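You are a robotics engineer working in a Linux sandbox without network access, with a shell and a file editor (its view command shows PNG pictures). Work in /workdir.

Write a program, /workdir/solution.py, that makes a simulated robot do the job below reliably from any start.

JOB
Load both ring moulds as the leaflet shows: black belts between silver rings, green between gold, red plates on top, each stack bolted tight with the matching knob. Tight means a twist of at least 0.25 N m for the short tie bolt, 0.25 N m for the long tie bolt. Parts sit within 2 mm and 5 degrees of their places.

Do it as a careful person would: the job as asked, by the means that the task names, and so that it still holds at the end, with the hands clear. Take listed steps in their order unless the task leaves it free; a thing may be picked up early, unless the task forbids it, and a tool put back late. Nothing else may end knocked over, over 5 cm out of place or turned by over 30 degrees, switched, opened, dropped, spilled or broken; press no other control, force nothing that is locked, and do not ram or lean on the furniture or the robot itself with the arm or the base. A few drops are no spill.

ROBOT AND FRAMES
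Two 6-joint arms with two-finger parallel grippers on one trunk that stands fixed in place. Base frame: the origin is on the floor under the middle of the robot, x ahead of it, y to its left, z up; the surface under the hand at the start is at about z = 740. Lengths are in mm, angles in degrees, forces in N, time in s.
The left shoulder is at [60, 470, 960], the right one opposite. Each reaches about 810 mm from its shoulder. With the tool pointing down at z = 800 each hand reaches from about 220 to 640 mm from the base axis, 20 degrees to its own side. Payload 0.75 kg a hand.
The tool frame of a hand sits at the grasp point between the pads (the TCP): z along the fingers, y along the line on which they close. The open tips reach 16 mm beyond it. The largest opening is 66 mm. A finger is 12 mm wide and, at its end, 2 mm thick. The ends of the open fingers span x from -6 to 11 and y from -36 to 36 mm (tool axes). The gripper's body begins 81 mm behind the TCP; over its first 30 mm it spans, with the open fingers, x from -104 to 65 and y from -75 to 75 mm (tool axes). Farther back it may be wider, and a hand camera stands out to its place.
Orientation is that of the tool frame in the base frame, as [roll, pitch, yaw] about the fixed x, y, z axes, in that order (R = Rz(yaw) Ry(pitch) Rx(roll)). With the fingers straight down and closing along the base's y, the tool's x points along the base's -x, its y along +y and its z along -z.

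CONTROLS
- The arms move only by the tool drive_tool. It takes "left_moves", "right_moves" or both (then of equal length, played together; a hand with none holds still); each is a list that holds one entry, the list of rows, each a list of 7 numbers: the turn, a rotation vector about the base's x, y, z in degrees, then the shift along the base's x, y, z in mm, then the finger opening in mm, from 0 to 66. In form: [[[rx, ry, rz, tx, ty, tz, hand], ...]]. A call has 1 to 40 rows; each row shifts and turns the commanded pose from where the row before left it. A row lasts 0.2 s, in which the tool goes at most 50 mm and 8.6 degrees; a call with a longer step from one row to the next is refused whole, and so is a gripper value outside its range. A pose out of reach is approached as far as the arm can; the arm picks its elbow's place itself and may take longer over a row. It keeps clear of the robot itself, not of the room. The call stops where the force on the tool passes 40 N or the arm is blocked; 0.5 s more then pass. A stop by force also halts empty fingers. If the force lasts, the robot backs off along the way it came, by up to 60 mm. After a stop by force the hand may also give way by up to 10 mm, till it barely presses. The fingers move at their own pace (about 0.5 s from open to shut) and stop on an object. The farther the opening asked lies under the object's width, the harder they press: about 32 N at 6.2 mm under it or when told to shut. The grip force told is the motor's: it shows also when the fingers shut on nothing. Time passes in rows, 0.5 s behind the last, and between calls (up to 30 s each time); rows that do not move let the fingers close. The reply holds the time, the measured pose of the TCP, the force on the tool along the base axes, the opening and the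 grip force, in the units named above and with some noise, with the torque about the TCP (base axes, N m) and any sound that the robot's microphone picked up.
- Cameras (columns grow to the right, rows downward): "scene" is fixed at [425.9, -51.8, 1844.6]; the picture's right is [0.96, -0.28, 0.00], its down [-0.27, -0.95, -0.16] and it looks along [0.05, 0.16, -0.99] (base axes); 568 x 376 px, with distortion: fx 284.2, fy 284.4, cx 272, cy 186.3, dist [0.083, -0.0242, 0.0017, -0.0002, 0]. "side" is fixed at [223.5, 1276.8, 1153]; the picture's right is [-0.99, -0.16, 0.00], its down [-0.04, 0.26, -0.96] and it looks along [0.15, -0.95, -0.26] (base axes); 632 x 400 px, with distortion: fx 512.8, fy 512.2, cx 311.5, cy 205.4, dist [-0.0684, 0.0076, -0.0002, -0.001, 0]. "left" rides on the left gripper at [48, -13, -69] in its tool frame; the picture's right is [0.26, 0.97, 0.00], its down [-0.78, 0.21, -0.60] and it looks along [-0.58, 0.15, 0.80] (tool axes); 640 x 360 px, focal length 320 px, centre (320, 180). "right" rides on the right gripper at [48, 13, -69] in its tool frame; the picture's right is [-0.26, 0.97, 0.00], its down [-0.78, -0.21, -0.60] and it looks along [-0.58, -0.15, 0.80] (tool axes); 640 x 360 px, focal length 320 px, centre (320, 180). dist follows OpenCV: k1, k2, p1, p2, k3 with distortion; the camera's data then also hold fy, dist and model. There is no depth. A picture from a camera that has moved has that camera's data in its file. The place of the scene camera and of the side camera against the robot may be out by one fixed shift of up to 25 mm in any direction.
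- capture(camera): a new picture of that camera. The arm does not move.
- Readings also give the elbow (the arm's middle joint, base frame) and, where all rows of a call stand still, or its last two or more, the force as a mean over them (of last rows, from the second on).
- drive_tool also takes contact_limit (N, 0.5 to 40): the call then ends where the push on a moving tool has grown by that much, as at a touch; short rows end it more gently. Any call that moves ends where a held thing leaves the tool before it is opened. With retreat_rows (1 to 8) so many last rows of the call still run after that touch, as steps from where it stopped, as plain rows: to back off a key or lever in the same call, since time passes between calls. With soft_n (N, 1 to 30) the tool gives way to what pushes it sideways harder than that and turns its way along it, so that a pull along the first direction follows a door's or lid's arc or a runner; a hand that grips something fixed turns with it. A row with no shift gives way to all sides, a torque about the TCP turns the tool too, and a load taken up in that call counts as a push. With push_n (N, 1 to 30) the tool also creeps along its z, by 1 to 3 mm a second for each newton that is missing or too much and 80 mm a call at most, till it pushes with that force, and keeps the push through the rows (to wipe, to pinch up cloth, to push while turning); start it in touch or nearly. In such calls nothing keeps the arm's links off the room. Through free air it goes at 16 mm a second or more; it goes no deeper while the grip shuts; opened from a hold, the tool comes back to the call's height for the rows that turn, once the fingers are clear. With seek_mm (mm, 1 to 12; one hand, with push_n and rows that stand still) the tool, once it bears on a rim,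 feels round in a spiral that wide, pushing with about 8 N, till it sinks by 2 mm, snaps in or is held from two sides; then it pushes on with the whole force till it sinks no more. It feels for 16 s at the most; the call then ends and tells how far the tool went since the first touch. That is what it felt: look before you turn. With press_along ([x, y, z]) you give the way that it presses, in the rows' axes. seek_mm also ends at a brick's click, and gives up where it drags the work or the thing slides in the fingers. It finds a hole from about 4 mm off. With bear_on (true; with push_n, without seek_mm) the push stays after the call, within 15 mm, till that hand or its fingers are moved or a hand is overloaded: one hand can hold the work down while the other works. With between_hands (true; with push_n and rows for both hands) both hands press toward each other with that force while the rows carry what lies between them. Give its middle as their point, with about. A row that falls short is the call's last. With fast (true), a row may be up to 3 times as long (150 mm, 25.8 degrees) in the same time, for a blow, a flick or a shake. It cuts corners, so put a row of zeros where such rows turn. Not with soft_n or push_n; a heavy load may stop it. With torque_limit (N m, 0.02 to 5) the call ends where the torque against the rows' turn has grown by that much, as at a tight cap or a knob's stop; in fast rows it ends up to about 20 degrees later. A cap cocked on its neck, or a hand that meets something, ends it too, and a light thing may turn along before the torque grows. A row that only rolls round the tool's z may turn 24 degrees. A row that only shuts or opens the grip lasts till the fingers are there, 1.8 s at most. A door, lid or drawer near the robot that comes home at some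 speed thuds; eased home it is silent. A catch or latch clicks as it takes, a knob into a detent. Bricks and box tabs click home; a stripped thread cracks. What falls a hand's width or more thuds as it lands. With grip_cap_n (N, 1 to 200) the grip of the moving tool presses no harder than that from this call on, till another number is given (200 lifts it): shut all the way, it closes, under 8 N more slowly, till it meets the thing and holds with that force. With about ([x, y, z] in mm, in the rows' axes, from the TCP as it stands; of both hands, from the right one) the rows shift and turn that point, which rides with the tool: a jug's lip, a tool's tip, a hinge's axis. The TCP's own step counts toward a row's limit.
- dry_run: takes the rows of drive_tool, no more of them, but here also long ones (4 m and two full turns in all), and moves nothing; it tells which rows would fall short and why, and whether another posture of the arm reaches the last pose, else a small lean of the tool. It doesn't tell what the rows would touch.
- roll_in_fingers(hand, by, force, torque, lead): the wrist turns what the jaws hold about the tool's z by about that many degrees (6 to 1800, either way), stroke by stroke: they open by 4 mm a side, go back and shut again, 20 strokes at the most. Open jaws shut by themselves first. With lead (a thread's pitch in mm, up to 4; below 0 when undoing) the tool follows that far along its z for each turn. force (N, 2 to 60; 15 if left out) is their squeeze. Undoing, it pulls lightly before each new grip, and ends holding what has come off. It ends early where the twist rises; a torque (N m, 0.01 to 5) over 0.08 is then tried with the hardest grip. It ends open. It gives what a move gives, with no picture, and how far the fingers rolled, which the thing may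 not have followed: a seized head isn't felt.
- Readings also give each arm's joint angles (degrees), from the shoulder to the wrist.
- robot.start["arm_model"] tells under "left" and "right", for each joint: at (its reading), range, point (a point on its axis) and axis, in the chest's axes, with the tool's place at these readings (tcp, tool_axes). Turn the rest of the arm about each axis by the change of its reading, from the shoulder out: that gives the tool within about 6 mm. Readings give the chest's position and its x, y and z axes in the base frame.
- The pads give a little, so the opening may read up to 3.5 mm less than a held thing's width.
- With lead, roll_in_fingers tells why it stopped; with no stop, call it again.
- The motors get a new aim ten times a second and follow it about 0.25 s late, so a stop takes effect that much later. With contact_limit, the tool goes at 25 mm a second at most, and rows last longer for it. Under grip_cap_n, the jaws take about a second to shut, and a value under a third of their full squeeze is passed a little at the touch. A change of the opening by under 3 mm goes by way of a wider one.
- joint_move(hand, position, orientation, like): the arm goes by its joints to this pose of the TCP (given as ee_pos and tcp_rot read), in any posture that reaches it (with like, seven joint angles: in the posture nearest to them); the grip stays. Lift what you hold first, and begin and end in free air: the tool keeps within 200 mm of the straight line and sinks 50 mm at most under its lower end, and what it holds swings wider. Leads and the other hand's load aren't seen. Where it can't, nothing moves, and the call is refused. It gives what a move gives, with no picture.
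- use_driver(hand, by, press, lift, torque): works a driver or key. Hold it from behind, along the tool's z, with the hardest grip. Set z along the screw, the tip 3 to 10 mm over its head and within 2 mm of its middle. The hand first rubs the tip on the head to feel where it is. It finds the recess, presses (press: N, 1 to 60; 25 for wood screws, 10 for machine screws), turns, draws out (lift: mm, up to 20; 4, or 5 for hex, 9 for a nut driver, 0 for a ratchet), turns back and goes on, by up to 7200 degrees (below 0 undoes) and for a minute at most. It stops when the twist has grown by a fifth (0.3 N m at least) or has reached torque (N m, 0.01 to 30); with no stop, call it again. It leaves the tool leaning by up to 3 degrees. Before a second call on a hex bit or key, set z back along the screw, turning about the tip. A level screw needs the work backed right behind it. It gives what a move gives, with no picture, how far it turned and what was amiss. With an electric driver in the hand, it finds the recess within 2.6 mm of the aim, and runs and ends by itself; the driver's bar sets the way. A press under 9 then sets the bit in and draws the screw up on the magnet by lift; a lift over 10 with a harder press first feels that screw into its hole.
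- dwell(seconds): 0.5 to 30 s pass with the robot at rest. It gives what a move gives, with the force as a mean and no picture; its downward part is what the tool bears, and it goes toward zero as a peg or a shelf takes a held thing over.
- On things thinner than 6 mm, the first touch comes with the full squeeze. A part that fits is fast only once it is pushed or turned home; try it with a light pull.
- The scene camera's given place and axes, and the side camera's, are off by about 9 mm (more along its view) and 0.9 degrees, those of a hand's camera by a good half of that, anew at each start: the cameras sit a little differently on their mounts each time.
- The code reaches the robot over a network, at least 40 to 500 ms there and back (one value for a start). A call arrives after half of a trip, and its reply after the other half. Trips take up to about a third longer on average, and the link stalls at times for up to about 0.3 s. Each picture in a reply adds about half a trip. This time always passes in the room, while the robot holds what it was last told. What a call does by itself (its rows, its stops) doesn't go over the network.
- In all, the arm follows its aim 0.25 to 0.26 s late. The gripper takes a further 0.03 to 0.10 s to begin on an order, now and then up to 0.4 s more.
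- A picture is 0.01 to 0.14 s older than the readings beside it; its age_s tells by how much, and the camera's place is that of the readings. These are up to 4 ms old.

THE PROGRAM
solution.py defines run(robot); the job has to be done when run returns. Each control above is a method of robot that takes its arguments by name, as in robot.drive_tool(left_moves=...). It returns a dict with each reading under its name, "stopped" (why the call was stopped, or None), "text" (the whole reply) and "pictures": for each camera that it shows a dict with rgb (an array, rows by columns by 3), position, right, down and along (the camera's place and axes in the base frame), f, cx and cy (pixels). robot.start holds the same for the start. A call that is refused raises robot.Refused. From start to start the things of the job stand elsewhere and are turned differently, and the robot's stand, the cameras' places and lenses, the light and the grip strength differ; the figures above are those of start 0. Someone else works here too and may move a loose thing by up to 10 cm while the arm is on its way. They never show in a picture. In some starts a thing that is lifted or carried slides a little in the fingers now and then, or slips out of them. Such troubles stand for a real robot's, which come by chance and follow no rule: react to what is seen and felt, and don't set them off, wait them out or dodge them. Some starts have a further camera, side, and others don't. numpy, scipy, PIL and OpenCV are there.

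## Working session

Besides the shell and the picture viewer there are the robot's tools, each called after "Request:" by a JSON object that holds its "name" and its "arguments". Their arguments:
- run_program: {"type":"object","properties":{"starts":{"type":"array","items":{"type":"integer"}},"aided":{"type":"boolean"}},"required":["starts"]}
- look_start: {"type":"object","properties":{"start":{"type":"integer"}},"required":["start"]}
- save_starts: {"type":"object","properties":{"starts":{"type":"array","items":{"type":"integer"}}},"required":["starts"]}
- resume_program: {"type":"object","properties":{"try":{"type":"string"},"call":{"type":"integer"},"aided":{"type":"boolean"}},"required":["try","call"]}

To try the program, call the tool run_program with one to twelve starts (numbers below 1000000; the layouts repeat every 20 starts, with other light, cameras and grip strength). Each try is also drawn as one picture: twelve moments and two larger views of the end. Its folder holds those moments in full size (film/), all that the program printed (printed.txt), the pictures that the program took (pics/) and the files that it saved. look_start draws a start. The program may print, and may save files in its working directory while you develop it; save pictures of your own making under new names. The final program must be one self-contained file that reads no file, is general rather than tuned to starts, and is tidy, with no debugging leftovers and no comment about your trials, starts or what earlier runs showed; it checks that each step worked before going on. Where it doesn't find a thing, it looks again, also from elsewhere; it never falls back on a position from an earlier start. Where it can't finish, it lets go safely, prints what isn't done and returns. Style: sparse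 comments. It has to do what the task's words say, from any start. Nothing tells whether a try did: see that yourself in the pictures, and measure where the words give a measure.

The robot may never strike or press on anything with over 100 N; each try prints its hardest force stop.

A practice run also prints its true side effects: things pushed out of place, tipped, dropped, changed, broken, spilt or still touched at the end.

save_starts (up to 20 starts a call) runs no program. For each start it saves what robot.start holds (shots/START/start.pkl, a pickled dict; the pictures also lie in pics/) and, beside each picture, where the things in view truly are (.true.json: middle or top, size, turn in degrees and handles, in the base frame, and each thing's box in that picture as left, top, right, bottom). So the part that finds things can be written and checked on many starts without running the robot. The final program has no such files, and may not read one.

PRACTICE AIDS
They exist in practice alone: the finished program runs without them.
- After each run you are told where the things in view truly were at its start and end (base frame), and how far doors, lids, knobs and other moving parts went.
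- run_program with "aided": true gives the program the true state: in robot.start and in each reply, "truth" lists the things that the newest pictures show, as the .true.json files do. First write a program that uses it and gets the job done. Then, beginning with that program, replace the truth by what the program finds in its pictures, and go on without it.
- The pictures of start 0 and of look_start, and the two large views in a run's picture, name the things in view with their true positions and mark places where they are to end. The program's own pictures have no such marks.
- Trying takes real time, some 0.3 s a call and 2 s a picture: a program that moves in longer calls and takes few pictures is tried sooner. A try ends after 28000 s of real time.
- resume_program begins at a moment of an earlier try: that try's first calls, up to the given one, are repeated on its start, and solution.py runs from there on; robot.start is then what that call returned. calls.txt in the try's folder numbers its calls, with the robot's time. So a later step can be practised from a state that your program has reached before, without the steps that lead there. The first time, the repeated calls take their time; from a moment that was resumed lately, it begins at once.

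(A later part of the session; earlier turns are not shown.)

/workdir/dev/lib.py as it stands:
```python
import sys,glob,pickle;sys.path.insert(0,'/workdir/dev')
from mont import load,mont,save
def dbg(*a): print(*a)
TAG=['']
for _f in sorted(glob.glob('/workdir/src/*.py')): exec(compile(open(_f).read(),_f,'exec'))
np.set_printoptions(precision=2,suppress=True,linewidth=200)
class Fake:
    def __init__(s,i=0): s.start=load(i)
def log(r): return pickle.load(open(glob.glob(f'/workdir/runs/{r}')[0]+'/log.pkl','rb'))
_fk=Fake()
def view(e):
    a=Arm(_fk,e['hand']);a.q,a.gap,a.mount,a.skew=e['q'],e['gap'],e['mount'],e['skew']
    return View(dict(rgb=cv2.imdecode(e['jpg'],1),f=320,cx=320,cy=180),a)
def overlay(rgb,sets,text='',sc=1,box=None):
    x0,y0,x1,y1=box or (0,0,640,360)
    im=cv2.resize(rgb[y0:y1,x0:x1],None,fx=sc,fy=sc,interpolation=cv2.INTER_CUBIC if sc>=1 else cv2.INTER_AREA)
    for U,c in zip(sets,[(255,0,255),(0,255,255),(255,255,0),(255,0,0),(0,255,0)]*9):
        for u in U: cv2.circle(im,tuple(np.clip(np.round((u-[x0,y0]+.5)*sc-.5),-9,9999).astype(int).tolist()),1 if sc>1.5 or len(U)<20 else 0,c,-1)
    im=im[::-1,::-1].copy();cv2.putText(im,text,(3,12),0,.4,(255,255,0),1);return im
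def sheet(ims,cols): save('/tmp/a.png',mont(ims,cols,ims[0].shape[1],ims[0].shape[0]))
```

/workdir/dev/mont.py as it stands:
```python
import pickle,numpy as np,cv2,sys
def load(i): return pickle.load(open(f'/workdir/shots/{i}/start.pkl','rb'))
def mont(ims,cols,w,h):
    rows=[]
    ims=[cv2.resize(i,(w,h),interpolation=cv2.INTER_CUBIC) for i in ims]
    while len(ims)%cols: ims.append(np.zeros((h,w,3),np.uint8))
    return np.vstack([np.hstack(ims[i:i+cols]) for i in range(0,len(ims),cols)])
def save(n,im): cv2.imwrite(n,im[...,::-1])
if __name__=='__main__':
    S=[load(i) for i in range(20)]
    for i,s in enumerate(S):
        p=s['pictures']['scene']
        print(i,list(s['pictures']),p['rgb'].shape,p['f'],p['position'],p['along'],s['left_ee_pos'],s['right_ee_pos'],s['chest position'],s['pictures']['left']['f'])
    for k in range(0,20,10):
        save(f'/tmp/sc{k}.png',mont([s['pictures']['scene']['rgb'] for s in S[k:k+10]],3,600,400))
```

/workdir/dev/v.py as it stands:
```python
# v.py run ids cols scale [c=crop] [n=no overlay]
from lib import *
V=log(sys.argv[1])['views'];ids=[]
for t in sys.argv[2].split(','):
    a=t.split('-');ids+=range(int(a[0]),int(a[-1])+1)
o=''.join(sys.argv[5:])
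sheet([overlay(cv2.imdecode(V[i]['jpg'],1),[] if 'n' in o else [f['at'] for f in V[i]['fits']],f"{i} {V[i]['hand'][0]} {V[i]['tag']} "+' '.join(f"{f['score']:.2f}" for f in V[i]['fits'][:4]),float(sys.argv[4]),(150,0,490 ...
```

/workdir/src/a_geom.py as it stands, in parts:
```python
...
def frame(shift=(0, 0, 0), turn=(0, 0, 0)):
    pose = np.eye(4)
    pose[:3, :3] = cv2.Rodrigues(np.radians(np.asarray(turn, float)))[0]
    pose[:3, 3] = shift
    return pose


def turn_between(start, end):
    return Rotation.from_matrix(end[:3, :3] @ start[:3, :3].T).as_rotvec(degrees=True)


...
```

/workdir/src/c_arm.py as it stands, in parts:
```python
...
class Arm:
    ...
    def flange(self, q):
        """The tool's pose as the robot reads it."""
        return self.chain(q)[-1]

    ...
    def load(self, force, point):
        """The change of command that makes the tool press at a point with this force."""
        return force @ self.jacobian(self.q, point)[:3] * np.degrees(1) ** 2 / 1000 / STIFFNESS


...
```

Request:
{"name": "run_program", "arguments": {"starts": [0,9], "aided": true}}

```text
start 0: the program ran to its end; ended at 138 s after 77 calls; force stops 0; side effects: none; picture: runs/016_start0/film.png
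truly, at the start (base frame, mm): narrow raw belt middle [371.0, 432.0, 744.0], turned -168.0 degrees; narrow mould ring middle [372.0, -79.0, 749.0], turned -73.0 degrees; narrow raw belt middle [673.0, -210.0, 744.0], turned -69.0 degrees; narrow mould ring middle [509.0, -252.0, 749.0], turned -96.0 degrees; narrow raw belt middle [389.0, 242.0, 744.0], turned -64.0 degrees; narrow mould ring middle [604.0, -126.0, 749.0], turned -89.0 degrees; narrow raw belt middle [396.0, 141.0, 744.0], turned -94.0 degrees; closing plate middle [493.0, 315.0, 749.0], turned -106.0 degrees; wide raw belt middle [576.0, 205.0, 746.0], turned -96.0 degrees; wide mould ring middle [520.0, -349.0, 752.0], turned -69.0 degrees; wide raw belt middle [503.0, 433.0, 746.0], turned -84.0 degrees; wide mould ring middle [376.0, -223.0, 752.0], turned -91.0 degrees; wide raw belt middle [417.0, -326.0, 746.0], turned -72.0 degrees; wide mould ring middle [503.0, -121.0, 752.0], turned -118.0 degrees; wide raw belt middle [584.0, 294.0, 746.0], turned -92.0 degrees; closing plate middle [386.0, 336.0, 749.0], turned -64.0 degrees
truly, at the end (base frame, mm): narrow raw belt middle [371.0, 432.0, 744.0], turned -168.0 degrees; narrow mould ring middle [372.0, -79.0, 749.0], turned -73.0 degrees; narrow raw belt middle [673.0, -210.0, 744.0], turned -69.0 degrees; narrow mould ring middle [509.0, -252.0, 749.0], turned -96.0 degrees; narrow raw belt middle [389.0, 242.0, 744.0], turned -64.0 degrees; narrow mould ring middle [604.0, -126.0, 749.0], turned -89.0 degrees; narrow raw belt middle [396.0, 141.0, 744.0], turned -94.0 degrees; closing plate middle [493.0, 315.0, 749.0], turned -106.0 degrees; wide raw belt middle [576.0, 205.0, 746.0], turned -96.0 degrees; wide mould ring middle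 [520.0, -349.0, 752.0], turned -69.0 degrees; wide raw belt middle [503.0, 433.0, 746.0], turned -84.0 degrees; wide mould ring middle [376.0, -223.0, 752.0], turned -91.0 degrees; wide raw belt middle [417.0, -326.0, 746.0], turned -72.0 degrees; wide mould ring middle [503.0, -121.0, 752.0], turned -118.0 degrees; wide raw belt middle [584.0, 294.0, 746.0], turned -92.0 degrees; closing plate middle [386.0, 336.0, 749.0], turned -64.0 degrees

start 9: the program ran to its end; ended at 133 s after 77 calls; force stops 0; side effects: none; picture: runs/016_start9/film.png
truly, at the start (base frame, mm): narrow raw belt middle [413.0, 351.0, 744.0], turned -106.0 degrees; narrow mould ring middle [507.0, -173.0, 749.0], turned -98.0 degrees; narrow raw belt middle [597.0, -227.0, 744.0], turned -93.0 degrees; narrow mould ring middle [489.0, -255.0, 749.0], turned -95.0 degrees; narrow raw belt middle [421.0, 170.0, 744.0], turned -98.0 degrees; narrow mould ring middle [684.0, -179.0, 749.0], turned 124.0 degrees; narrow raw belt middle [551.0, 185.0, 744.0], turned -92.0 degrees; closing plate middle [554.0, 271.0, 749.0], turned -78.0 degrees; wide raw belt middle [682.0, 145.0, 746.0], turned -103.0 degrees; wide mould ring middle [558.0, -404.0, 752.0], turned -109.0 degrees; wide raw belt middle [554.0, 363.0, 746.0], turned -99.0 degrees; wide mould ring middle [401.0, -273.0, 752.0], turned -93.0 degrees; wide raw belt middle [453.0, -382.0, 746.0], turned -105.0 degrees; wide mould ring middle [474.0, -75.0, 752.0], turned -108.0 degrees; wide raw belt middle [672.0, 232.0, 746.0], turned -74.0 degrees; closing plate middle [458.0, 263.0, 749.0], turned 179.0 degrees
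truly, at the end (base frame, mm): narrow raw belt middle [413.0, 351.0, 744.0], turned -106.0 degrees; narrow mould ring middle [507.0, -173.0, 749.0], turned -98.0 degrees; narrow raw belt middle [597.0, -227.0, 744.0], turned -93.0 degrees; narrow mould ring middle [489.0, -255.0, 749.0], turned -95.0 degrees; narrow raw belt middle [421.0, 170.0, 744.0], turned -98.0 degrees; narrow mould ring middle [684.0, -179.0, 749.0], turned 124.0 degrees; narrow raw belt middle [551.0, 185.0, 744.0], turned -92.0 degrees; closing plate middle [554.0, 271.0, 749.0], turned -78.0 degrees; wide raw belt middle [682.0, 145.0, 746.0], turned -103.0 degrees; wide mould ring middle [558.0, -404.0, 752.0], turned -109.0 degrees; wide raw belt middle [554.0, 363.0, 746.0], turned -99.0 degrees; wide mould ring middle [401.0, -273.0, 752.0], turned -93.0 degrees; wide raw belt middle [453.0, -382.0, 746.0], turned -105.0 degrees; wide mould ring middle [474.0, -75.0, 752.0], turned -108.0 degrees; wide raw belt middle [672.0, 232.0, 746.0], turned -74.0 degrees; closing plate middle [458.0, 263.0, 749.0], turned 179.0 degrees
```

```bash
cd /workdir && cat runs/016_*/dbg.txt
```

```text
knob [array([580., 400., 806.])]
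knob [array([ 576., -326.,  828.])]
   v6 silver ring [548.7  95.9 769.2] d [-5.3  3.9  9.2] lean [-3.   1.1] sc 0.64
cal [  0.3  -0.    1.4   1.    3.3  -0.1 538.2  99.7 760.1]
   v7 silver ring [536.6  97.4 760.5] d [ 2.3 -0.3  0.4] lean [0.4 0. ] sc 0.67
cal [  0.6  -0.    1.7   1.6   3.2   2.1 535.1  95.5 760.1]
   v8 silver ring [534.3  95.6 760.9] d [-0.8  0.1  0.7] lean [-0.3  0.1] sc 0.7
cal [  1.1  -0.3   1.7   1.6   3.3   2.1 534.1  95.8 760.1]
   v9 silver ring [534.   93.3 761.2] d [-0.  -2.5  1.1] lean [-0.1  0. ] sc 0.69
cal [  2.5  -0.7   1.3   1.7   3.3   1.8 532.6  96.  760.2]
   v10 silver ring [525.   86.7 759.5] d [-7.6 -9.3 -0.7] lean [-1.3  1. ] sc 0.14
   v11 silver ring [537.2 109.3 753.7] d [ 4.6 13.3 -6.5] lean [-0.9 -2.6] sc 0.71
cal [ -8.7   2.2   6.8   1.4   2.9   0.8 546.1  91.3 760. ]
   v12 silver ring [544.7  93.1 765.3] d [-1.4  1.8  5.3] lean [-0.1  0.6] sc 0.79
cal [ -1.    0.8   4.1   1.4   3.1   1.  538.4  95.9 759.7]
   v13 silver ring [537.1  94.  760.5] d [-1.3 -1.9  0.8] lean [-0.2  0.3] sc 0.81
cal [  0.    0.3   3.6   1.8   3.1   1.6 536.   94.7 759.9]
[[ 0.7  0.1 -1.   0.2  0.2]
 [ 0.1 -0.1 -1.1  0.4  0.2]
 [-0.2 -0.2  0.1 -0.1  0.6]
 [-0.3 -3.1  0.3  0.   0.6]
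 [ 4.8 15.4 -8.6 -1.1 -3.1]
 [-0.   2.5  2.1 -0.   0.4]
 [-1.1 -1.3  0.7 -0.2  0.5]]
   v14 silver ring [537.1  94.2 758.5] d [ 1.1 -0.5 -1.4] lean [-0.2  0.4] sc 0.78
mould [536.   94.7 759.9] 24 606.19
   v15 gold ring [539.2   2.1 762.1] d [-0.8  0.1  2.1] lean [-0.4 -2.4] sc 0.68
cal [ -0.2   0.   -1.    1.3   1.5  -0.3 538.8  -4.6 759.9]
   v16 gold ring [538.6  -4.5 759.4] d [-0.2  0.1 -0.5] lean [ 0.  -0.5] sc 0.7
cal [ -0.5   0.   -1.6   1.4   1.7  -0.8 538.4  -4.9 759.8]
   v17 gold ring [537.9  -6.1 760.1] d [-0.4 -1.2  0.2] lean [-0.   0.1] sc 0.68
cal [ -0.3  -0.2  -1.5   1.4   1.8  -1.  538.1  -5.5 759.8]
   v18 gold ring [540.5  -4.7 760.1] d [2.4 0.7 0.4] lean [ 0.  -0.3] sc 0.71
cal [  0.2  -1.   -1.8   1.4   1.8  -1.6 538.2  -6.  759.9]
   v19 gold ring [545.   -7.5 761. ] d [ 6.8 -1.6  1.1] lean [-1.5  0. ] sc 0.74
cal [ -3.8  -0.2   0.5   1.4   1.6  -1.1 542.2  -2.4 760. ]
   v20 gold ring [537.8  -3.  757.2] d [-4.5 -0.6 -2.8] lean [ 1.5 -0.3] sc 0.77
cal [ -7.2   4.9   2.2   1.3   1.5  -1.6 540.7   4.1 759.8]
   v21 gold ring [543.    1.4 762.1] d [ 2.3 -2.7  2.3] lean [0.4 0.2] sc 0.82
cal [ -5.1   4.1   1.7   1.6   1.3  -1.1 541.4   1.3 759.9]
   v22 gold ring [541.4   1.2 760.3] d [ 0.1 -0.1  0.4] lean [-0.1  0.1] sc 0.81
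cal [ -4.7   3.9   1.7   1.6   1.3  -1.  541.4   0.9 759.9]
[[-0.8  0.9 -1.  -0.6 -0.1]
 [-0.9  1.  -1.2 -0.5 -0.3]
 [-1.8 -0.2 -0.1 -0.5 -0. ]
 [ 2.3  1.4 -0.1 -0.6 -0.5]
 [ 3.  -0.7  1.9 -2.  -0.5]
 [-3.8  0.1 -3.5  1.5 -0.3]
 [ 1.9 -2.9  1.6  0.4  0. ]
 [-0.  -0.1  0.3 -0.1  0.1]]
   v23 gold ring [540.1   2.2 759.2] d [-1.2  1.3 -0.7] lean [-0.1  0. ] sc 0.78
mould [541.4   0.9 759.9] 28 673.39
17 silver[ 506. -256.] silver[370. -80.] silver[ 602. -130.] silver[906. -64.] gold[ 516. -352.] gold[ 372. -226.] gold[ 502. -124.] black[374. 430.] black[ 670. -214.] black[390. 240.] black[396. 140.] green[ 412. -330.] green[504. 430.] green[584. 290.] green[576. 202.] red[388. 334.] red[494. 312.]
cpu 5.71
knob [array([632., 336., 806.])]
knob [array([ 644., -384.,  828.])]
   v6 silver ring [590.3  69.6 748.3] d [  8.3  -4.4 -11.7] lean [ 0.6 -3. ] sc 0.73
cal [ -0.8  -0.1  -5.9   1.6  -3.2  -0.  594.2  58.8 759.7]
   v7 silver ring [591.4  57.1 758.1] d [ 3.3 -1.7 -1.6] lean [-0.5  0.3] sc 0.75
cal [ -0.8   0.2  -8.1   2.5  -2.4   1.2 588.3  56.6 759.6]
   v8 silver ring [585.6  54.9 758.7] d [-2.6 -1.7 -0.9] lean [0.4 0.4] sc 0.79
cal [ -2.5   0.1  -7.8   2.8  -2.4   1.9 587.6  54.  759.5]
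   v9 silver ring [588.3  53.2 758.2] d [ 0.7 -0.8 -1.4] lean [0.3 0.2] sc 0.82
cal [ -3.3  -0.2  -7.9   2.5  -2.5   1.7 589.   53.6 759.6]
   v10 silver ring [596.3  55.8 765.1] d [7.3 2.3 5.6] lean [-2.3 -0.6] sc 0.84
cal [  3.3   7.6 -10.5   2.1  -2.1   0.5 589.6  66.1 759.9]
   v11 silver ring [584.6  62.  756.5] d [-5.  -4.1 -3.3] lean [2.  0.3] sc 0.82
cal [  5.3   8.5 -11.9   2.3  -2.1   1.4 587.3  66.8 759.9]
   v12 silver ring [582.3  63.  754.2] d [-5.1 -3.9 -5.7] lean [0.6 0. ] sc 0.88
cal [  4.1   8.4 -11.9   2.7  -2.1   2.2 586.5  64.9 759.8]
   v13 silver ring [585.6  65.2 757.6] d [-1.   0.3 -2.2] lean [ 0.3 -0.2] sc 0.87
cal [  1.8   5.4 -11.4   2.7  -2.    2.3 585.5  61.3 759.6]
[[ 2.7  0.8  1.7  0.2 -0.1]
 [ 1.5  1.3  1.6  0.7 -0.2]
 [-1.7  0.2  0.6  0.6 -0. ]
 [ 2.6 -0.2 -0.1  0.5 -0.3]
 [ 5.8  0.6  6.8 -2.2 -0.8]
 [-5.3 -2.1 -2.2  2.2  0. ]
 [-4.6 -4.2 -4.9  0.5 -0.3]
 [-0.3  0.3 -2.1  0.5 -0.4]]
   v14 silver ring [586.7  62.5 758.2] d [ 1.3  1.2 -1.5] lean [ 0.3 -0.2] sc 0.86
mould [585.5  61.3 759.6] 32 665.69
   v15 gold ring [586.4 -53.8 756.2] d [ 2.4  2.2 -3.8] lean [ 1.3 -1.7] sc 0.73
cal [ -0.4  -0.   -2.    2.   -0.7  -0.3 592.2 -58.  759.8]
   v16 gold ring [591.6 -60.3 758.5] d [ 1.4 -0.3 -1.3] lean [-0.3 -0.4] sc 0.8
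cal [ -0.7   0.4  -3.8   2.3  -0.    0.  590.7 -61.3 759.7]
   v17 gold ring [591.1 -64.2 759.5] d [ 0.4 -2.9 -0.1] lean [0.2 0.1] sc 0.83
cal [ -1.3   0.2  -3.3   2.4  -0.1   0.  591.9 -62.  759.6]
   v18 gold ring [593.7 -62.2 759.2] d [ 1.9 -0.2 -0.4] lean [0.1 0.1] sc 0.82
cal [ -0.9  -0.4  -3.6   2.3  -0.2  -0.3 592.2 -62.5 759.7]
   v19 gold ring [597.8 -60.  764.5] d [5.6 2.5 4.9] lean [-1.  -1.2] sc 0.85
cal [ -2.8   7.2  -2.3   2.1  -0.2  -0.5 589.9 -54.2 759.8]
   v20 gold ring [589.9 -59.  756.2] d [ 0.  -4.7 -3.6] lean [1.1 0.8] sc 0.87
cal [ -1.6   8.   -2.9   2.   -0.3  -0.6 588.3 -54.7 759.7]
   v21 gold ring [591.5 -60.6 759.4] d [ 3.2 -5.9 -0.3] lean [-0.   0.3] sc 0.85
cal [ -1.2  12.2  -3.1   2.6  -0.3   0.6 587.3 -54.5 759.7]
   v22 gold ring [586.5 -54.7 759.3] d [-0.8 -0.2 -0.4] lean [0.2 0.1] sc 0.86
cal [ -1.3  12.   -3.2   2.5  -0.3   0.5 587.  -54.6 759.6]
[[-0.6  2.7  0.1 -0.2 -0. ]
 [-1.7  2.9  0.1 -0.   0. ]
 [-2.1 -0.5  0.4  0.1  0. ]
 [ 1.8  3.1  0.1  0.1 -0. ]
 [ 0.8  0.3  6.5 -1.2 -1.6]
 [ 0.2 -1.8 -4.2  1.5  0.8]
 [ 3.2 -5.7 -0.3  0.3  0.1]
 [-0.8 -0.3 -0.5  0.4  0.2]]
   v23 gold ring [586.2 -52.  759.7] d [-0.9  2.5  0. ] lean [ 0.1 -0. ] sc 0.84
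mould [587.  -54.6 759.6] 30 671.07
18 silver[ 488. -252.] silver[ 506. -170.] silver[ 684. -174.] silver[806. -94.] silver[772. 282.] gold[ 560. -402.] gold[ 400. -270.] gold[472. -72.] black[418. 172.] black[ 598. -224.] black[408. 352.] black[548. 188.] green[ 454. -380.] green[680. 148.] green[550. 366.] green[668. 236.] red[454. 264.] red[548. 272.]
cpu 5.71
```

```bash
cd /workdir && cat dev/cal1.py dev/cal2.py dev/back.py; cat > /tmp/t2.py <<'E'
import sys;sys.path.insert(0,'/workdir/dev')
from lib import *
for r in ('016_start0','016_start9'):
  V=log(r)['views']
  for ids in (range(6,15),range(15,24)):
    E=[V[i] for i in ids if V[i]['fits'][0]['score']>.4];a=Arm(Fake(),E[0]['hand']);M=E[0]['mount']
    S=[(e['q'],inv(e['fits'][0]['camera'])@e['fits'][0]['pose']) for e in E]
    f0=E[-1]['fits'][0]['pose'][:3,3]
    if r[-1]=='0':print(np.array([s[0] for s in S]))
    for name,sd in (('skew',[5]*6+[.001]*6),('joint',[.001]*6+[3]*6),('both',[2,2,2,1,1,1]+[3]*6)):
        def err(v):
            rows=[v[:12]/sd,(v[12:]-f0)/[60,60,5]]
            for q,l in S:
                p=a.flange(q+v[6:12])@frame(v[:3],v[3:6])@M@l
                rows+=[(p[:3,3]-v[12:])*250/l[2,3]*2,np.degrees(p[:2,2])*250/l[2,3]*2]
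            return np.concatenate(rows)
        x=least_squares(err,np.r_[np.zeros(12),f0]).x
        print(r,a.hand,name,x,'rms',err(x)[15:].reshape(-1,5).std(0)/2)
E
python3 /tmp/t2.py
```

```text
from v1 import *
from moulds import truth
from an1 import qfine,fk
def ringprof(h): return [(4.5,0),(27,0),(29.5,4),(22,6),(22,h+2.5),(20.5,h+4),(12,h+4),(12,h+9),(10,h+11),(6,h+11),(4.5,h+9.5)]
PROF.update(silver=ringprof(8),gold=ringprof(13),red=[(4.5,0),(27,0),(29.5,4),(22,6),(22,16.5),(20.5,18),(6,18),(4.5,16.5)])
def solve(v,cam,parts,CL):
    a=np.arange(12)*np.pi/6;ring=np.c_[np.cos(a),np.sin(a),0*a]
    for rng,st in((8,.5),):
        best=None
        Ps=[(k,ap(inv(cam),ring*26+[*xy,740+(8 if k=='black' else 13 if k=='green' else 5)])) for k,xy in parts]
        g=np.arange(-rng,rng+.01,st);G=np.stack(np.meshgrid(g,g,np.arange(-6,6.1,1.5)),-1).reshape(-1,3);Rs=Rot.from_rotvec(G,degrees=True).as_matrix()
        sc=sum(samp(CL[k]*v.free,pr(P@Rs)).sum(1)*(.3 if k in('silver','black') else 1) for k,P in Ps)
        cam=cam@T(Rs[sc.argmax()])
    for sig in(5,4,3,2,1.5,1,1):
        S=[]
        for j,(k,xy) in enumerate(parts):
            o=np.array([*xy,740]);c=ap(inv(cam),o)
            if c[2]<50 or np.linalg.norm(c)>450: continue
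            P,D,i=circles(PROF[k],cam[:3,3]-o);S.append((P+o,D,i,np.full(len(i),j)))
        P,D,i,j=[np.concatenate(x) for x in zip(*S)]
        uv,n=edge(inv(cam),P,D);off,s=v.match(uv,n,sig)
        J=np.array([((pr(ap(inv(cam@d6(e*1e-3)),P))-uv)*n).sum(1)/1e-3 for e in np.eye(6)]).T
        W=np.minimum(s/40,1)**2/(1+(off/(.5*sig))**2)**2;H=J.T*W@J+np.eye(6)*.05
        cam=cam@d6(np.linalg.solve(H,J.T*W@off))
    rad=np.c_[D[:,1],-D[:,0],0*W]
    Jg=np.array([((pr(ap(inv(cam),P+e*1e-2))-uv)*n).sum(1)/1e-2 for e in(rad,np.array([0,0,1]))]).T
    return cam,H,(uv,off,s,W,J,Jg,i,j)
if __name__=='__main__':
  out=[];ims=[]
  for n in(0,4,9):
    parts=[(KIND[t['name']],t['centre'][:2]) for t in truth(n)]
    for e in pickle.load(open(f'/workdir/runs/003_start{n}/log.pkl','rb')):
        if e['kind']!='pic' or e['tag'] in('','op'): continue
        h=e['h'];v=View(e['pic']['rgb']);mount=NOM[h]@d6(MNT[n,h]);v.free[fmask(mount,66)]=0
        cam,H,d=solve(v,toolpose(h,e['r'])@mount,parts,classes(v.rgb,v.free>0))
        out.append(dict(n=n,h=h,tag=e['tag'],q=qfine(h,e['r'])[0],qc=e['qc'],cam=cam,H=H,d=d,parts=parts,tool=toolpose(h,e['r']),mount=mount))
        if len(out)%25==1: ims.append(draw((v.rgb*(.5+.5*v.free[...,None])).astype(np.uint8),[(d[0][d[3]>.2],(255,0,255))],1))
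  pickle.dump(out,open('/workdir/dev/cal1.pkl','wb'));save('/tmp/a.png',mont(ims,3,640,360))
from v1 import *
from an1 import fk
out=pickle.load(open('/workdir/dev/cal1.pkl','rb'))
for n in(0,4,9):
  for h in('left','right'):
    E=[e for e in out if e['n']==n and e['h']==h and e['tag']=='cal']
    D=[]
    for e in E:
        t=e['cam']@inv(e['mount']);A=rv([0,0,e['q'][0]]);D.append(np.r_[A.T@(t[:3,3]-e['tool'][:3,3]),A.T@vr(t[:3,:3]@e['tool'][:3,:3].T)])
        if n==0 and h=='right': print(e['q'].round(),D[-1],np.sqrt(np.diag(np.linalg.inv(e['H']))).max().round(2),e['d'][3].sum().round())
    print(n,h,np.median(D,0),np.std(D,0))
from v1 import *
from an1 import qfine,fk
out=pickle.load(open('/workdir/dev/cal1.pkl','rb'))
for n in(0,4):
    E=[e for e in pickle.load(open(f'/workdir/runs/003_start{n}/log.pkl','rb')) if e['kind']=='pic' and e['tag'][:1]=='j']
    h='right';mount=NOM[h]@d6(MNT[n,h])
    D=np.median([np.r_[0,0,0,vr((inv(e['tool'])@e['cam']@inv(mount))[:3,:3])] for e in out if e['n']==n and e['h']==h and e['tag']=='cal'],0)
    g0=cv2.cvtColor(E[0]['pic']['rgb'],cv2.COLOR_RGB2GRAY);m=~(cv2.dilate(fmask(mount,66).astype(np.uint8),np.ones((35,35)))>0);m[215:]=0
    p0=cv2.goodFeaturesToTrack(g0,150,.01,6,mask=m.astype(np.uint8))[:,0];c0=toolpose(h,E[0]['r'])@d6(D)@mount
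    d=np.c_[(p0-[319.5,179.5])/320,np.ones(len(p0))]@c0[:3,:3].T;P=c0[:3,3]+d*((755-c0[2,3])/d[:,2:])
    for e in E:
        t=toolpose(h,e['r'])@d6(D);A=rv([0,0,e['qc'][0]])
        f=lambda x:pr(ap(inv(T(rv(A@x[3:])@t[:3,:3],t[:3,3]+A@x[:3])@mount),P))
        p1,st,_=cv2.calcOpticalFlowPyrLK(g0,cv2.cvtColor(e['pic']['rgb'],cv2.COLOR_RGB2GRAY),p0,f(np.zeros(6)).astype(np.float32),winSize=(13,13),maxLevel=1,flags=cv2.OPTFLOW_USE_INITIAL_FLOW)
        s=least_squares(lambda x:((f(x)-p1)*st).ravel(),np.zeros(6),loss='cauchy',f_scale=.3)
        if n==0 or e['tag'] in('j0','j3'): j=int(e['tag'][1]);print(n,e['tag'],qfine(h,e['r'])[0][j].round(2),s.x,np.median(abs(s.fun)).round(2))
[[-39.18  17.5   89.38  -0.02  58.2    0.06]
 [-37.34  24.3   92.44   0.17  39.99   2.36]
 [-34.27  23.89  97.98   0.    29.77   1.09]
 [-41.38  24.    98.4    0.52  29.5    0.43]
 [-28.55  26.96  97.43 -34.06  30.62  58.66]
 [-37.83  25.42 111.53  -8.91   0.29   9.79]
 [-37.91  30.85  97.93  -0.13  16.32   1.46]
 [-38.24  40.08  81.2    0.17  31.77   1.88]]
016_start0 left skew [ -6.4   15.56  14.03   1.7    2.75   1.03  -0.     0.     0.    -0.     0.     0.   555.29  99.86 753.8 ] rms [1.92 2.56 3.83 0.39 1.22]
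016_start0 left joint [ -0.    -0.     0.     0.     0.     0.     0.02   0.1   -0.04  -1.11   3.35   1.66 526.49 101.8  756.2 ] rms [0.48 1.2  1.03 0.31 0.18]
016_start0 left both [ -1.77   1.99   0.68   0.69   0.56   0.18  -0.01   0.19  -0.67  -0.84   3.33   1.61 531.4   99.22 759.21] rms [0.57 0.85 0.9  0.27 0.15]
[[ 44.58  27.49  73.12  -0.09  64.31   0.31]
 [ 44.55  37.7   69.55  -0.21  51.19   3.8 ]
 [ 47.57  35.83  77.     0.32  40.59   3.54]
 [ 41.29  35.77  77.08  -0.19  40.     3.93]
 [ 35.15  39.49  75.3   27.43  42.17 -49.38]
 [ 52.76  38.64  76.47 -24.91  39.58  50.01]
 [ 44.5   34.11  94.26  -0.9   10.1    4.19]
 [ 44.4   41.97  76.48  -0.21  28.49   3.89]
 [ 44.14  51.21  60.32  -0.07  39.58   3.92]]
016_start0 right skew [ -5.45   5.86   4.38   1.15   1.34  -1.67  -0.     0.     0.    -0.     0.    -0.   540.49   4.57 757.72] rms [1.68 1.29 1.71 0.84 0.24]
016_start0 right joint [ -0.     0.     0.    -0.     0.    -0.     0.13  -0.31   1.04  -1.37   0.82  -1.29 534.3   -9.92 753.94] rms [0.35 0.29 0.37 0.29 0.29]
016_start0 right both [ -1.19  -0.05   0.09  -0.1    0.31  -0.13   0.13  -0.26   0.68  -1.4    0.86  -1.18 536.19  -8.02 756.06] rms [0.41 0.18 0.27 0.32 0.25]
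016_start9 left skew [  5.04  10.47  -9.37   2.36  -1.68   1.6   -0.    -0.    -0.    -0.    -0.     0.   587.64  67.32 755.72] rms [2.27 2.3  3.23 1.02 0.21]
016_start9 left joint [ -0.    -0.     0.     0.    -0.     0.     0.19  -0.36   0.4   -2.35  -2.38   2.05 593.32  49.15 755.18] rms [0.25 0.31 0.19 0.11 0.07]
016_start9 left both [ -1.05   0.39  -0.16   0.27   0.11   0.21   0.19  -0.27   0.18  -2.24  -2.38   1.89 594.77  48.2  756.18] rms [0.17 0.21 0.13 0.09 0.1 ]
016_start9 right skew [  0.77  11.09  -0.17   2.14  -0.22  -0.28   0.    -0.    -0.    -0.    -0.    -0.   586.58 -54.17 756.16] rms [1.93 2.73 2.59 0.63 0.62]
016_start9 right joint [ -0.     0.     0.    -0.     0.     0.     0.37  -0.05  -0.04  -2.61  -0.15   0.62 594.1  -61.81 757.13] rms [0.32 0.27 0.22 0.16 0.1 ]
016_start9 right both [ -0.8    0.5    0.09  -0.05   0.14   0.06   0.36  -0.01  -0.19  -2.6   -0.16   0.55 595.   -60.55 758.02] rms [0.27 0.25 0.15 0.17 0.1 ]
```

```bash
cd /workdir/dev && python3 v.py 016_start9 24-33 3 0.9 n
```

```text
(no output)
```

View /tmp/a.png

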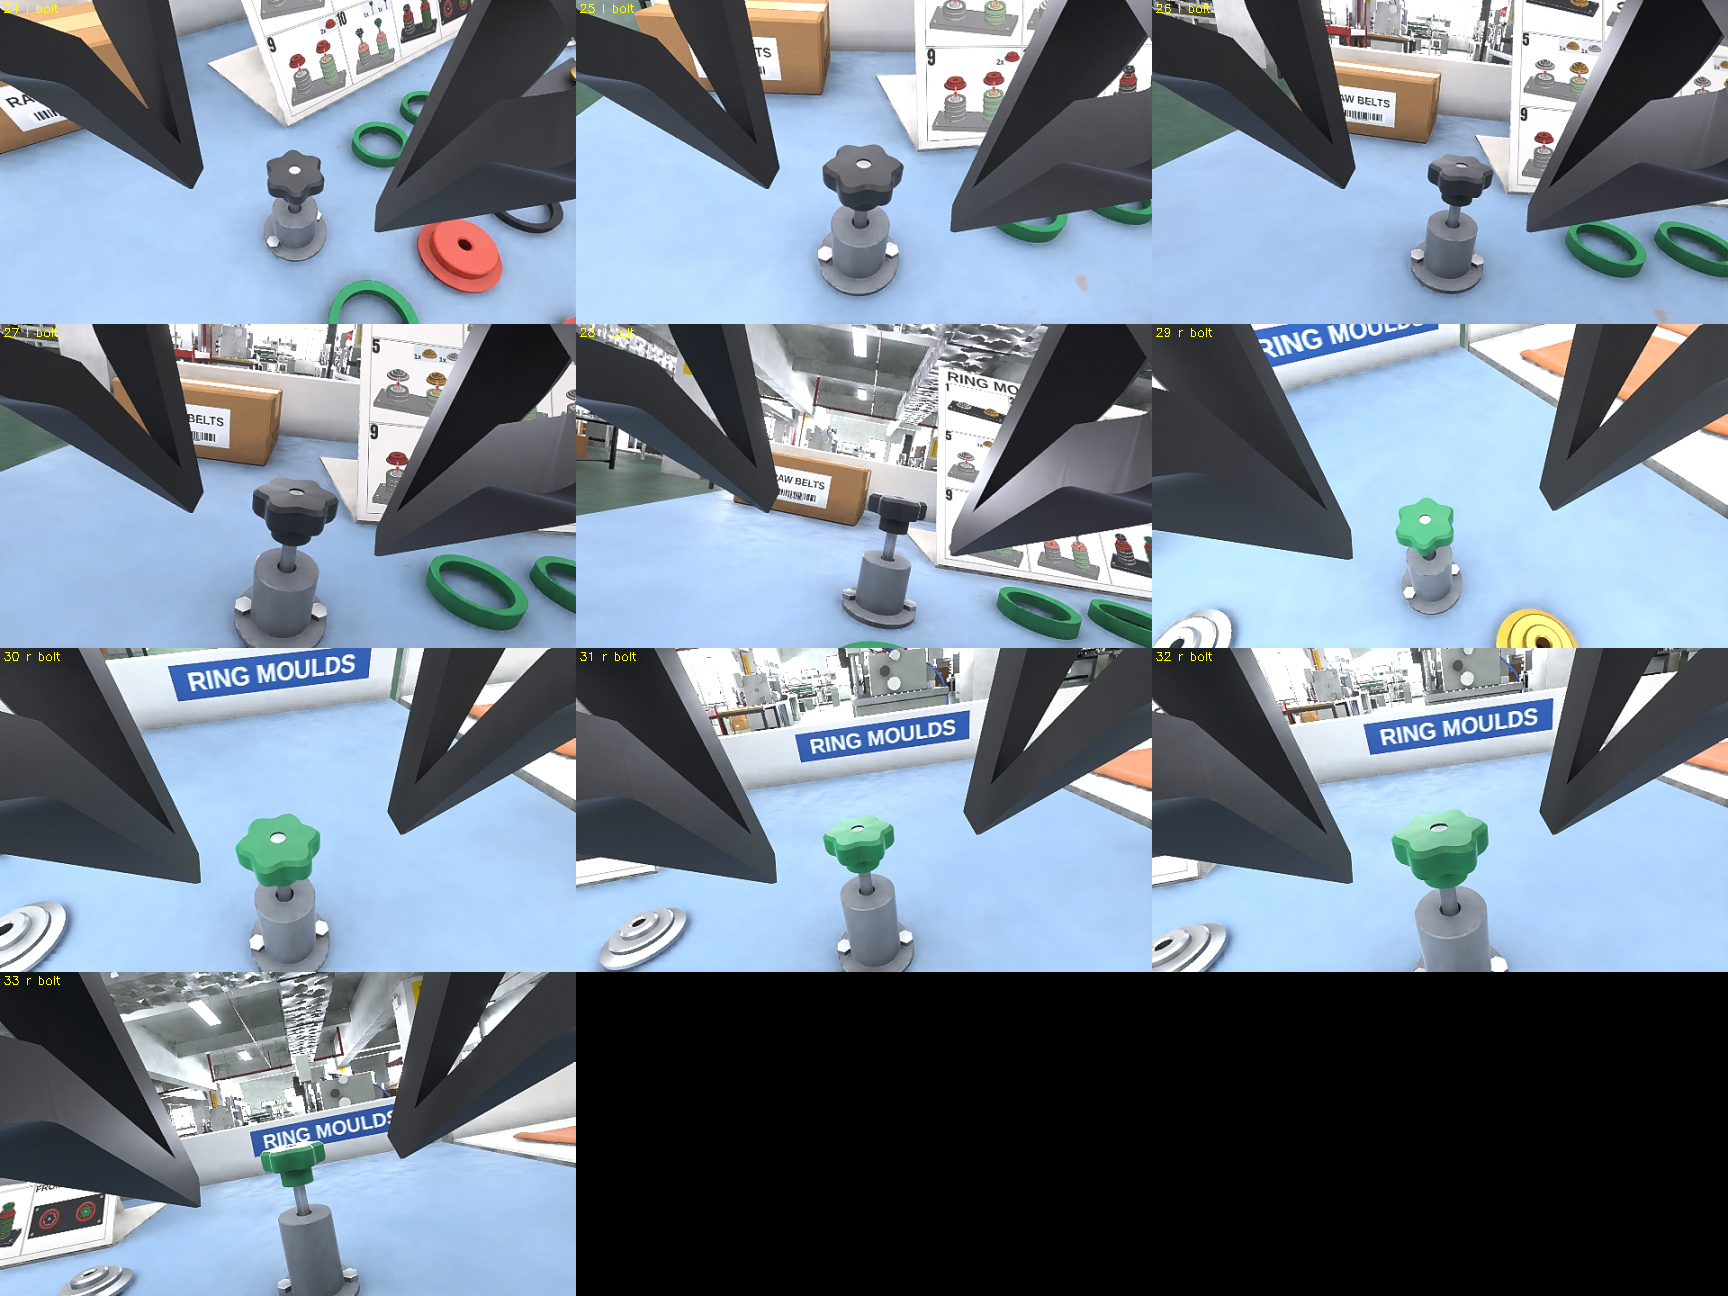

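```bash
cd /workdir; cat > /tmp/t3.py <<'E'
import sys;sys.path.insert(0,'/workdir/dev')
from lib import *
out=pickle.load(open('/workdir/dev/cal1.pkl','rb'))
from collections import Counter
print(Counter((e['n'],e['h'],e['tag'][:1]) for e in out))
for n in (0,4,9):
  for h in ('left','right'):
    E=[e for e in out if e['n']==n and e['h']==h and e['tag']=='cal'];a=Arm(Fake(),h)
    if n==0 and h=='left':print(np.array([e['q'] for e in E]))
    for name,sd in (('skew',[5]*6+[.001]*6+[.001]*3),('joint',[.001]*6+[3]*6+[.001]*3),('j+base',[.001]*6+[3]*6+[20]*3),('both',[2,2,2,1,1,1]+[3]*6+[.001]*3)):
        def err(v):
            rows=[v/sd]
            for e in E:
                p=frame(v[12:15])@a.flange(e['q']+v[6:12])@frame(v[:3],v[3:6])@e['mount']
                d=inv(e['cam'])@p;d=np.r_[d[:3,3],turn_between(np.eye(4),d)]
                C=inv(e['H'])+np.diag([.5,.5,.5,.1,.1,.1])**2
                rows+=[np.linalg.cholesky(inv(C)).T@d]
            return np.concatenate(rows)
        s=least_squares(err,np.zeros(15),loss='soft_l1');s=least_squares(err,s.x,loss='cauchy');x=s.x
        print(n,h,name,x,'cost',round(s.cost),'med',np.median(abs(s.fun[15:])).round(2))
E
python3 /tmp/t3.py
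```

```text
Counter({(0, 'right', 'j'): 42, (4, 'right', 'j'): 42, (9, 'right', 'j'): 42, (0, 'left', 'c'): 16, (0, 'right', 'c'): 16, (4, 'left', 'c'): 16, (4, 'right', 'c'): 16, (9, 'left', 'c'): 16, (9, 'right', 'c'): 16})
[[-45.22  60.98  35.51  11.73  83.31  18.99]
 [-35.19  21.34 108.62 -15.49  18.6   19.62]
 [-46.11  50.83  49.19   4.81  79.09 -22.34]
 [-37.2   26.46 104.01   2.54  16.    31.95]
 [-35.39  35.22  78.59   0.1   61.66  14.11]
 [-46.15  17.43 108.37   1.5   22.47  -7.9 ]
 [-43.46  23.97 100.3   -8.8   42.29  23.97]
 [-48.9   42.31  63.49  10.8   46.89 -15.21]
 [-54.47  28.96  97.61  -9.    38.91  18.78]
 [-53.41  30.19  90.8   -6.31  55.86   5.17]
 [-46.26  50.09  43.8    3.9   73.61 -23.54]
 [-37.28  46.5   53.59   3.1   64.18  -4.11]
 [-24.    31.25  91.02  -0.11  32.58   1.09]
 [-39.81  36.16  75.44 -12.34  44.4   26.8 ]
 [-27.41  32.73  75.82  13.4   72.47  22.81]
 [-42.74  50.89  46.44  -1.52  52.61  20.18]]
0 left skew [ 4.34  0.58  2.81 -0.39  2.89  0.86  0.    0.    0.   -0.    0.    0.    0.    0.   -0.  ] cost 122 med 3.19
0 left joint [-0.    0.   -0.   -0.    0.    0.    0.82  0.94 -1.42 -0.79  3.22  1.96  0.   -0.   -0.  ] cost 110 med 2.5
0 left j+base [-0.    0.   -0.   -0.   -0.    0.    0.81  0.44 -1.03 -0.8   3.36  2.    1.41 -1.1  -2.49] cost 109 med 2.38
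0 left both [-0.84 -0.04 -2.27 -0.86  0.39  0.15  0.82  1.02 -1.26 -1.26  2.94  1.75  0.   -0.    0.  ] cost 104 med 2.19
0 right skew [ 0.58 -1.19  0.07  1.4   1.58 -2.17 -0.    0.    0.   -0.    0.   -0.    0.   -0.   -0.  ] cost 79 med 1.97
0 right joint [-0.    0.   -0.   -0.    0.   -0.    0.37  0.51 -0.89 -1.87  1.55 -0.53  0.    0.    0.  ] cost 66 med 1.48
0 right j+base [-0.    0.   -0.   -0.    0.   -0.    0.66 -0.19  0.27 -1.8   1.19 -0.33  5.51  1.01  0.46] cost 56 med 1.08
0 right both [-1.92  0.78  0.06  0.23  0.74 -0.09  0.19 -0.08  0.12 -1.56  0.58 -0.9   0.   -0.    0.  ] cost 56 med 1.03
4 left skew [-0.23  0.54 -0.75  0.02 -0.75 -3.47 -0.   -0.   -0.    0.   -0.   -0.    0.   -0.    0.  ] cost 75 med 1.45
4 left joint [ 0.    0.   -0.   -0.   -0.   -0.    0.   -0.42  0.66  0.   -0.91 -3.51  0.    0.    0.  ] cost 71 med 1.33
4 left j+base [ 0.   -0.    0.   -0.   -0.   -0.   -0.13 -0.18  0.53  0.   -1.04 -3.65  0.32  1.45  1.51] cost 71 med 1.29
4 left both [ 0.35  0.5  -0.12 -0.02 -0.06 -0.17 -0.06 -0.36  0.56  0.02 -0.86 -3.4   0.    0.    0.  ] cost 71 med 1.26
4 right skew [-1.85  1.75 -1.88 -0.95 -1.77  0.68  0.   -0.   -0.    0.   -0.    0.   -0.    0.    0.  ] cost 69 med 1.34
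4 right joint [ 0.    0.    0.   -0.   -0.    0.   -0.02 -0.71  1.04  1.04 -1.85  0.12 -0.   -0.   -0.  ] cost 58 med 1.36
4 right j+base [-0.    0.   -0.   -0.    0.   -0.   -0.32  0.12 -0.39  0.97 -1.31 -0.02 -5.8  -1.76 -0.23] cost 50 med 1.09
4 right both [ 0.5   1.21  0.41 -0.29 -0.46  0.02 -0.09 -0.51  0.56  0.71 -1.2   0.22 -0.   -0.   -0.  ] cost 53 med 1.14
9 left skew [-1.57 -5.26 -6.39  0.73 -2.61 -1.14  0.    0.    0.   -0.   -0.   -0.   -0.    0.   -0.  ] cost 113 med 3.12
9 left joint [ 0.   -0.   -0.    0.   -0.    0.    0.24 -1.83  2.52 -2.2  -3.    0.99 -0.    0.    0.  ] cost 90 med 2.27
9 left j+base [-0.   -0.   -0.    0.   -0.    0.    0.59 -0.33  0.89 -2.35 -2.86  1.43 -6.88  1.22  5.01] cost 81 med 1.61
9 left both [ 0.51 -1.57 -3.75  0.09 -0.59  0.11  0.45 -0.94  1.47 -2.29 -2.25  1.16 -0.    0.    0.  ] cost 84 med 1.85
9 right skew [-0.61 -0.38 -0.74  1.26  0.3  -2.29  0.   -0.   -0.   -0.    0.   -0.   -0.    0.    0.  ] cost 111 med 3.12
9 right joint [-0.    0.    0.   -0.    0.    0.    1.02  0.19 -0.49 -2.6   0.31  0.49  0.    0.    0.  ] cost 75 med 1.5
9 right j+base [-0.   -0.    0.   -0.   -0.    0.    0.62 -0.22 -0.05 -2.6   0.38  0.09 -1.07  4.47 -0.6 ] cost 69 med 1.19
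9 right both [-0.59 -0.12  1.48 -0.35  0.55  0.07  1.   -0.39  0.24 -2.65 -0.35  0.63  0.    0.   -0.  ] cost 72 med 1.13
```

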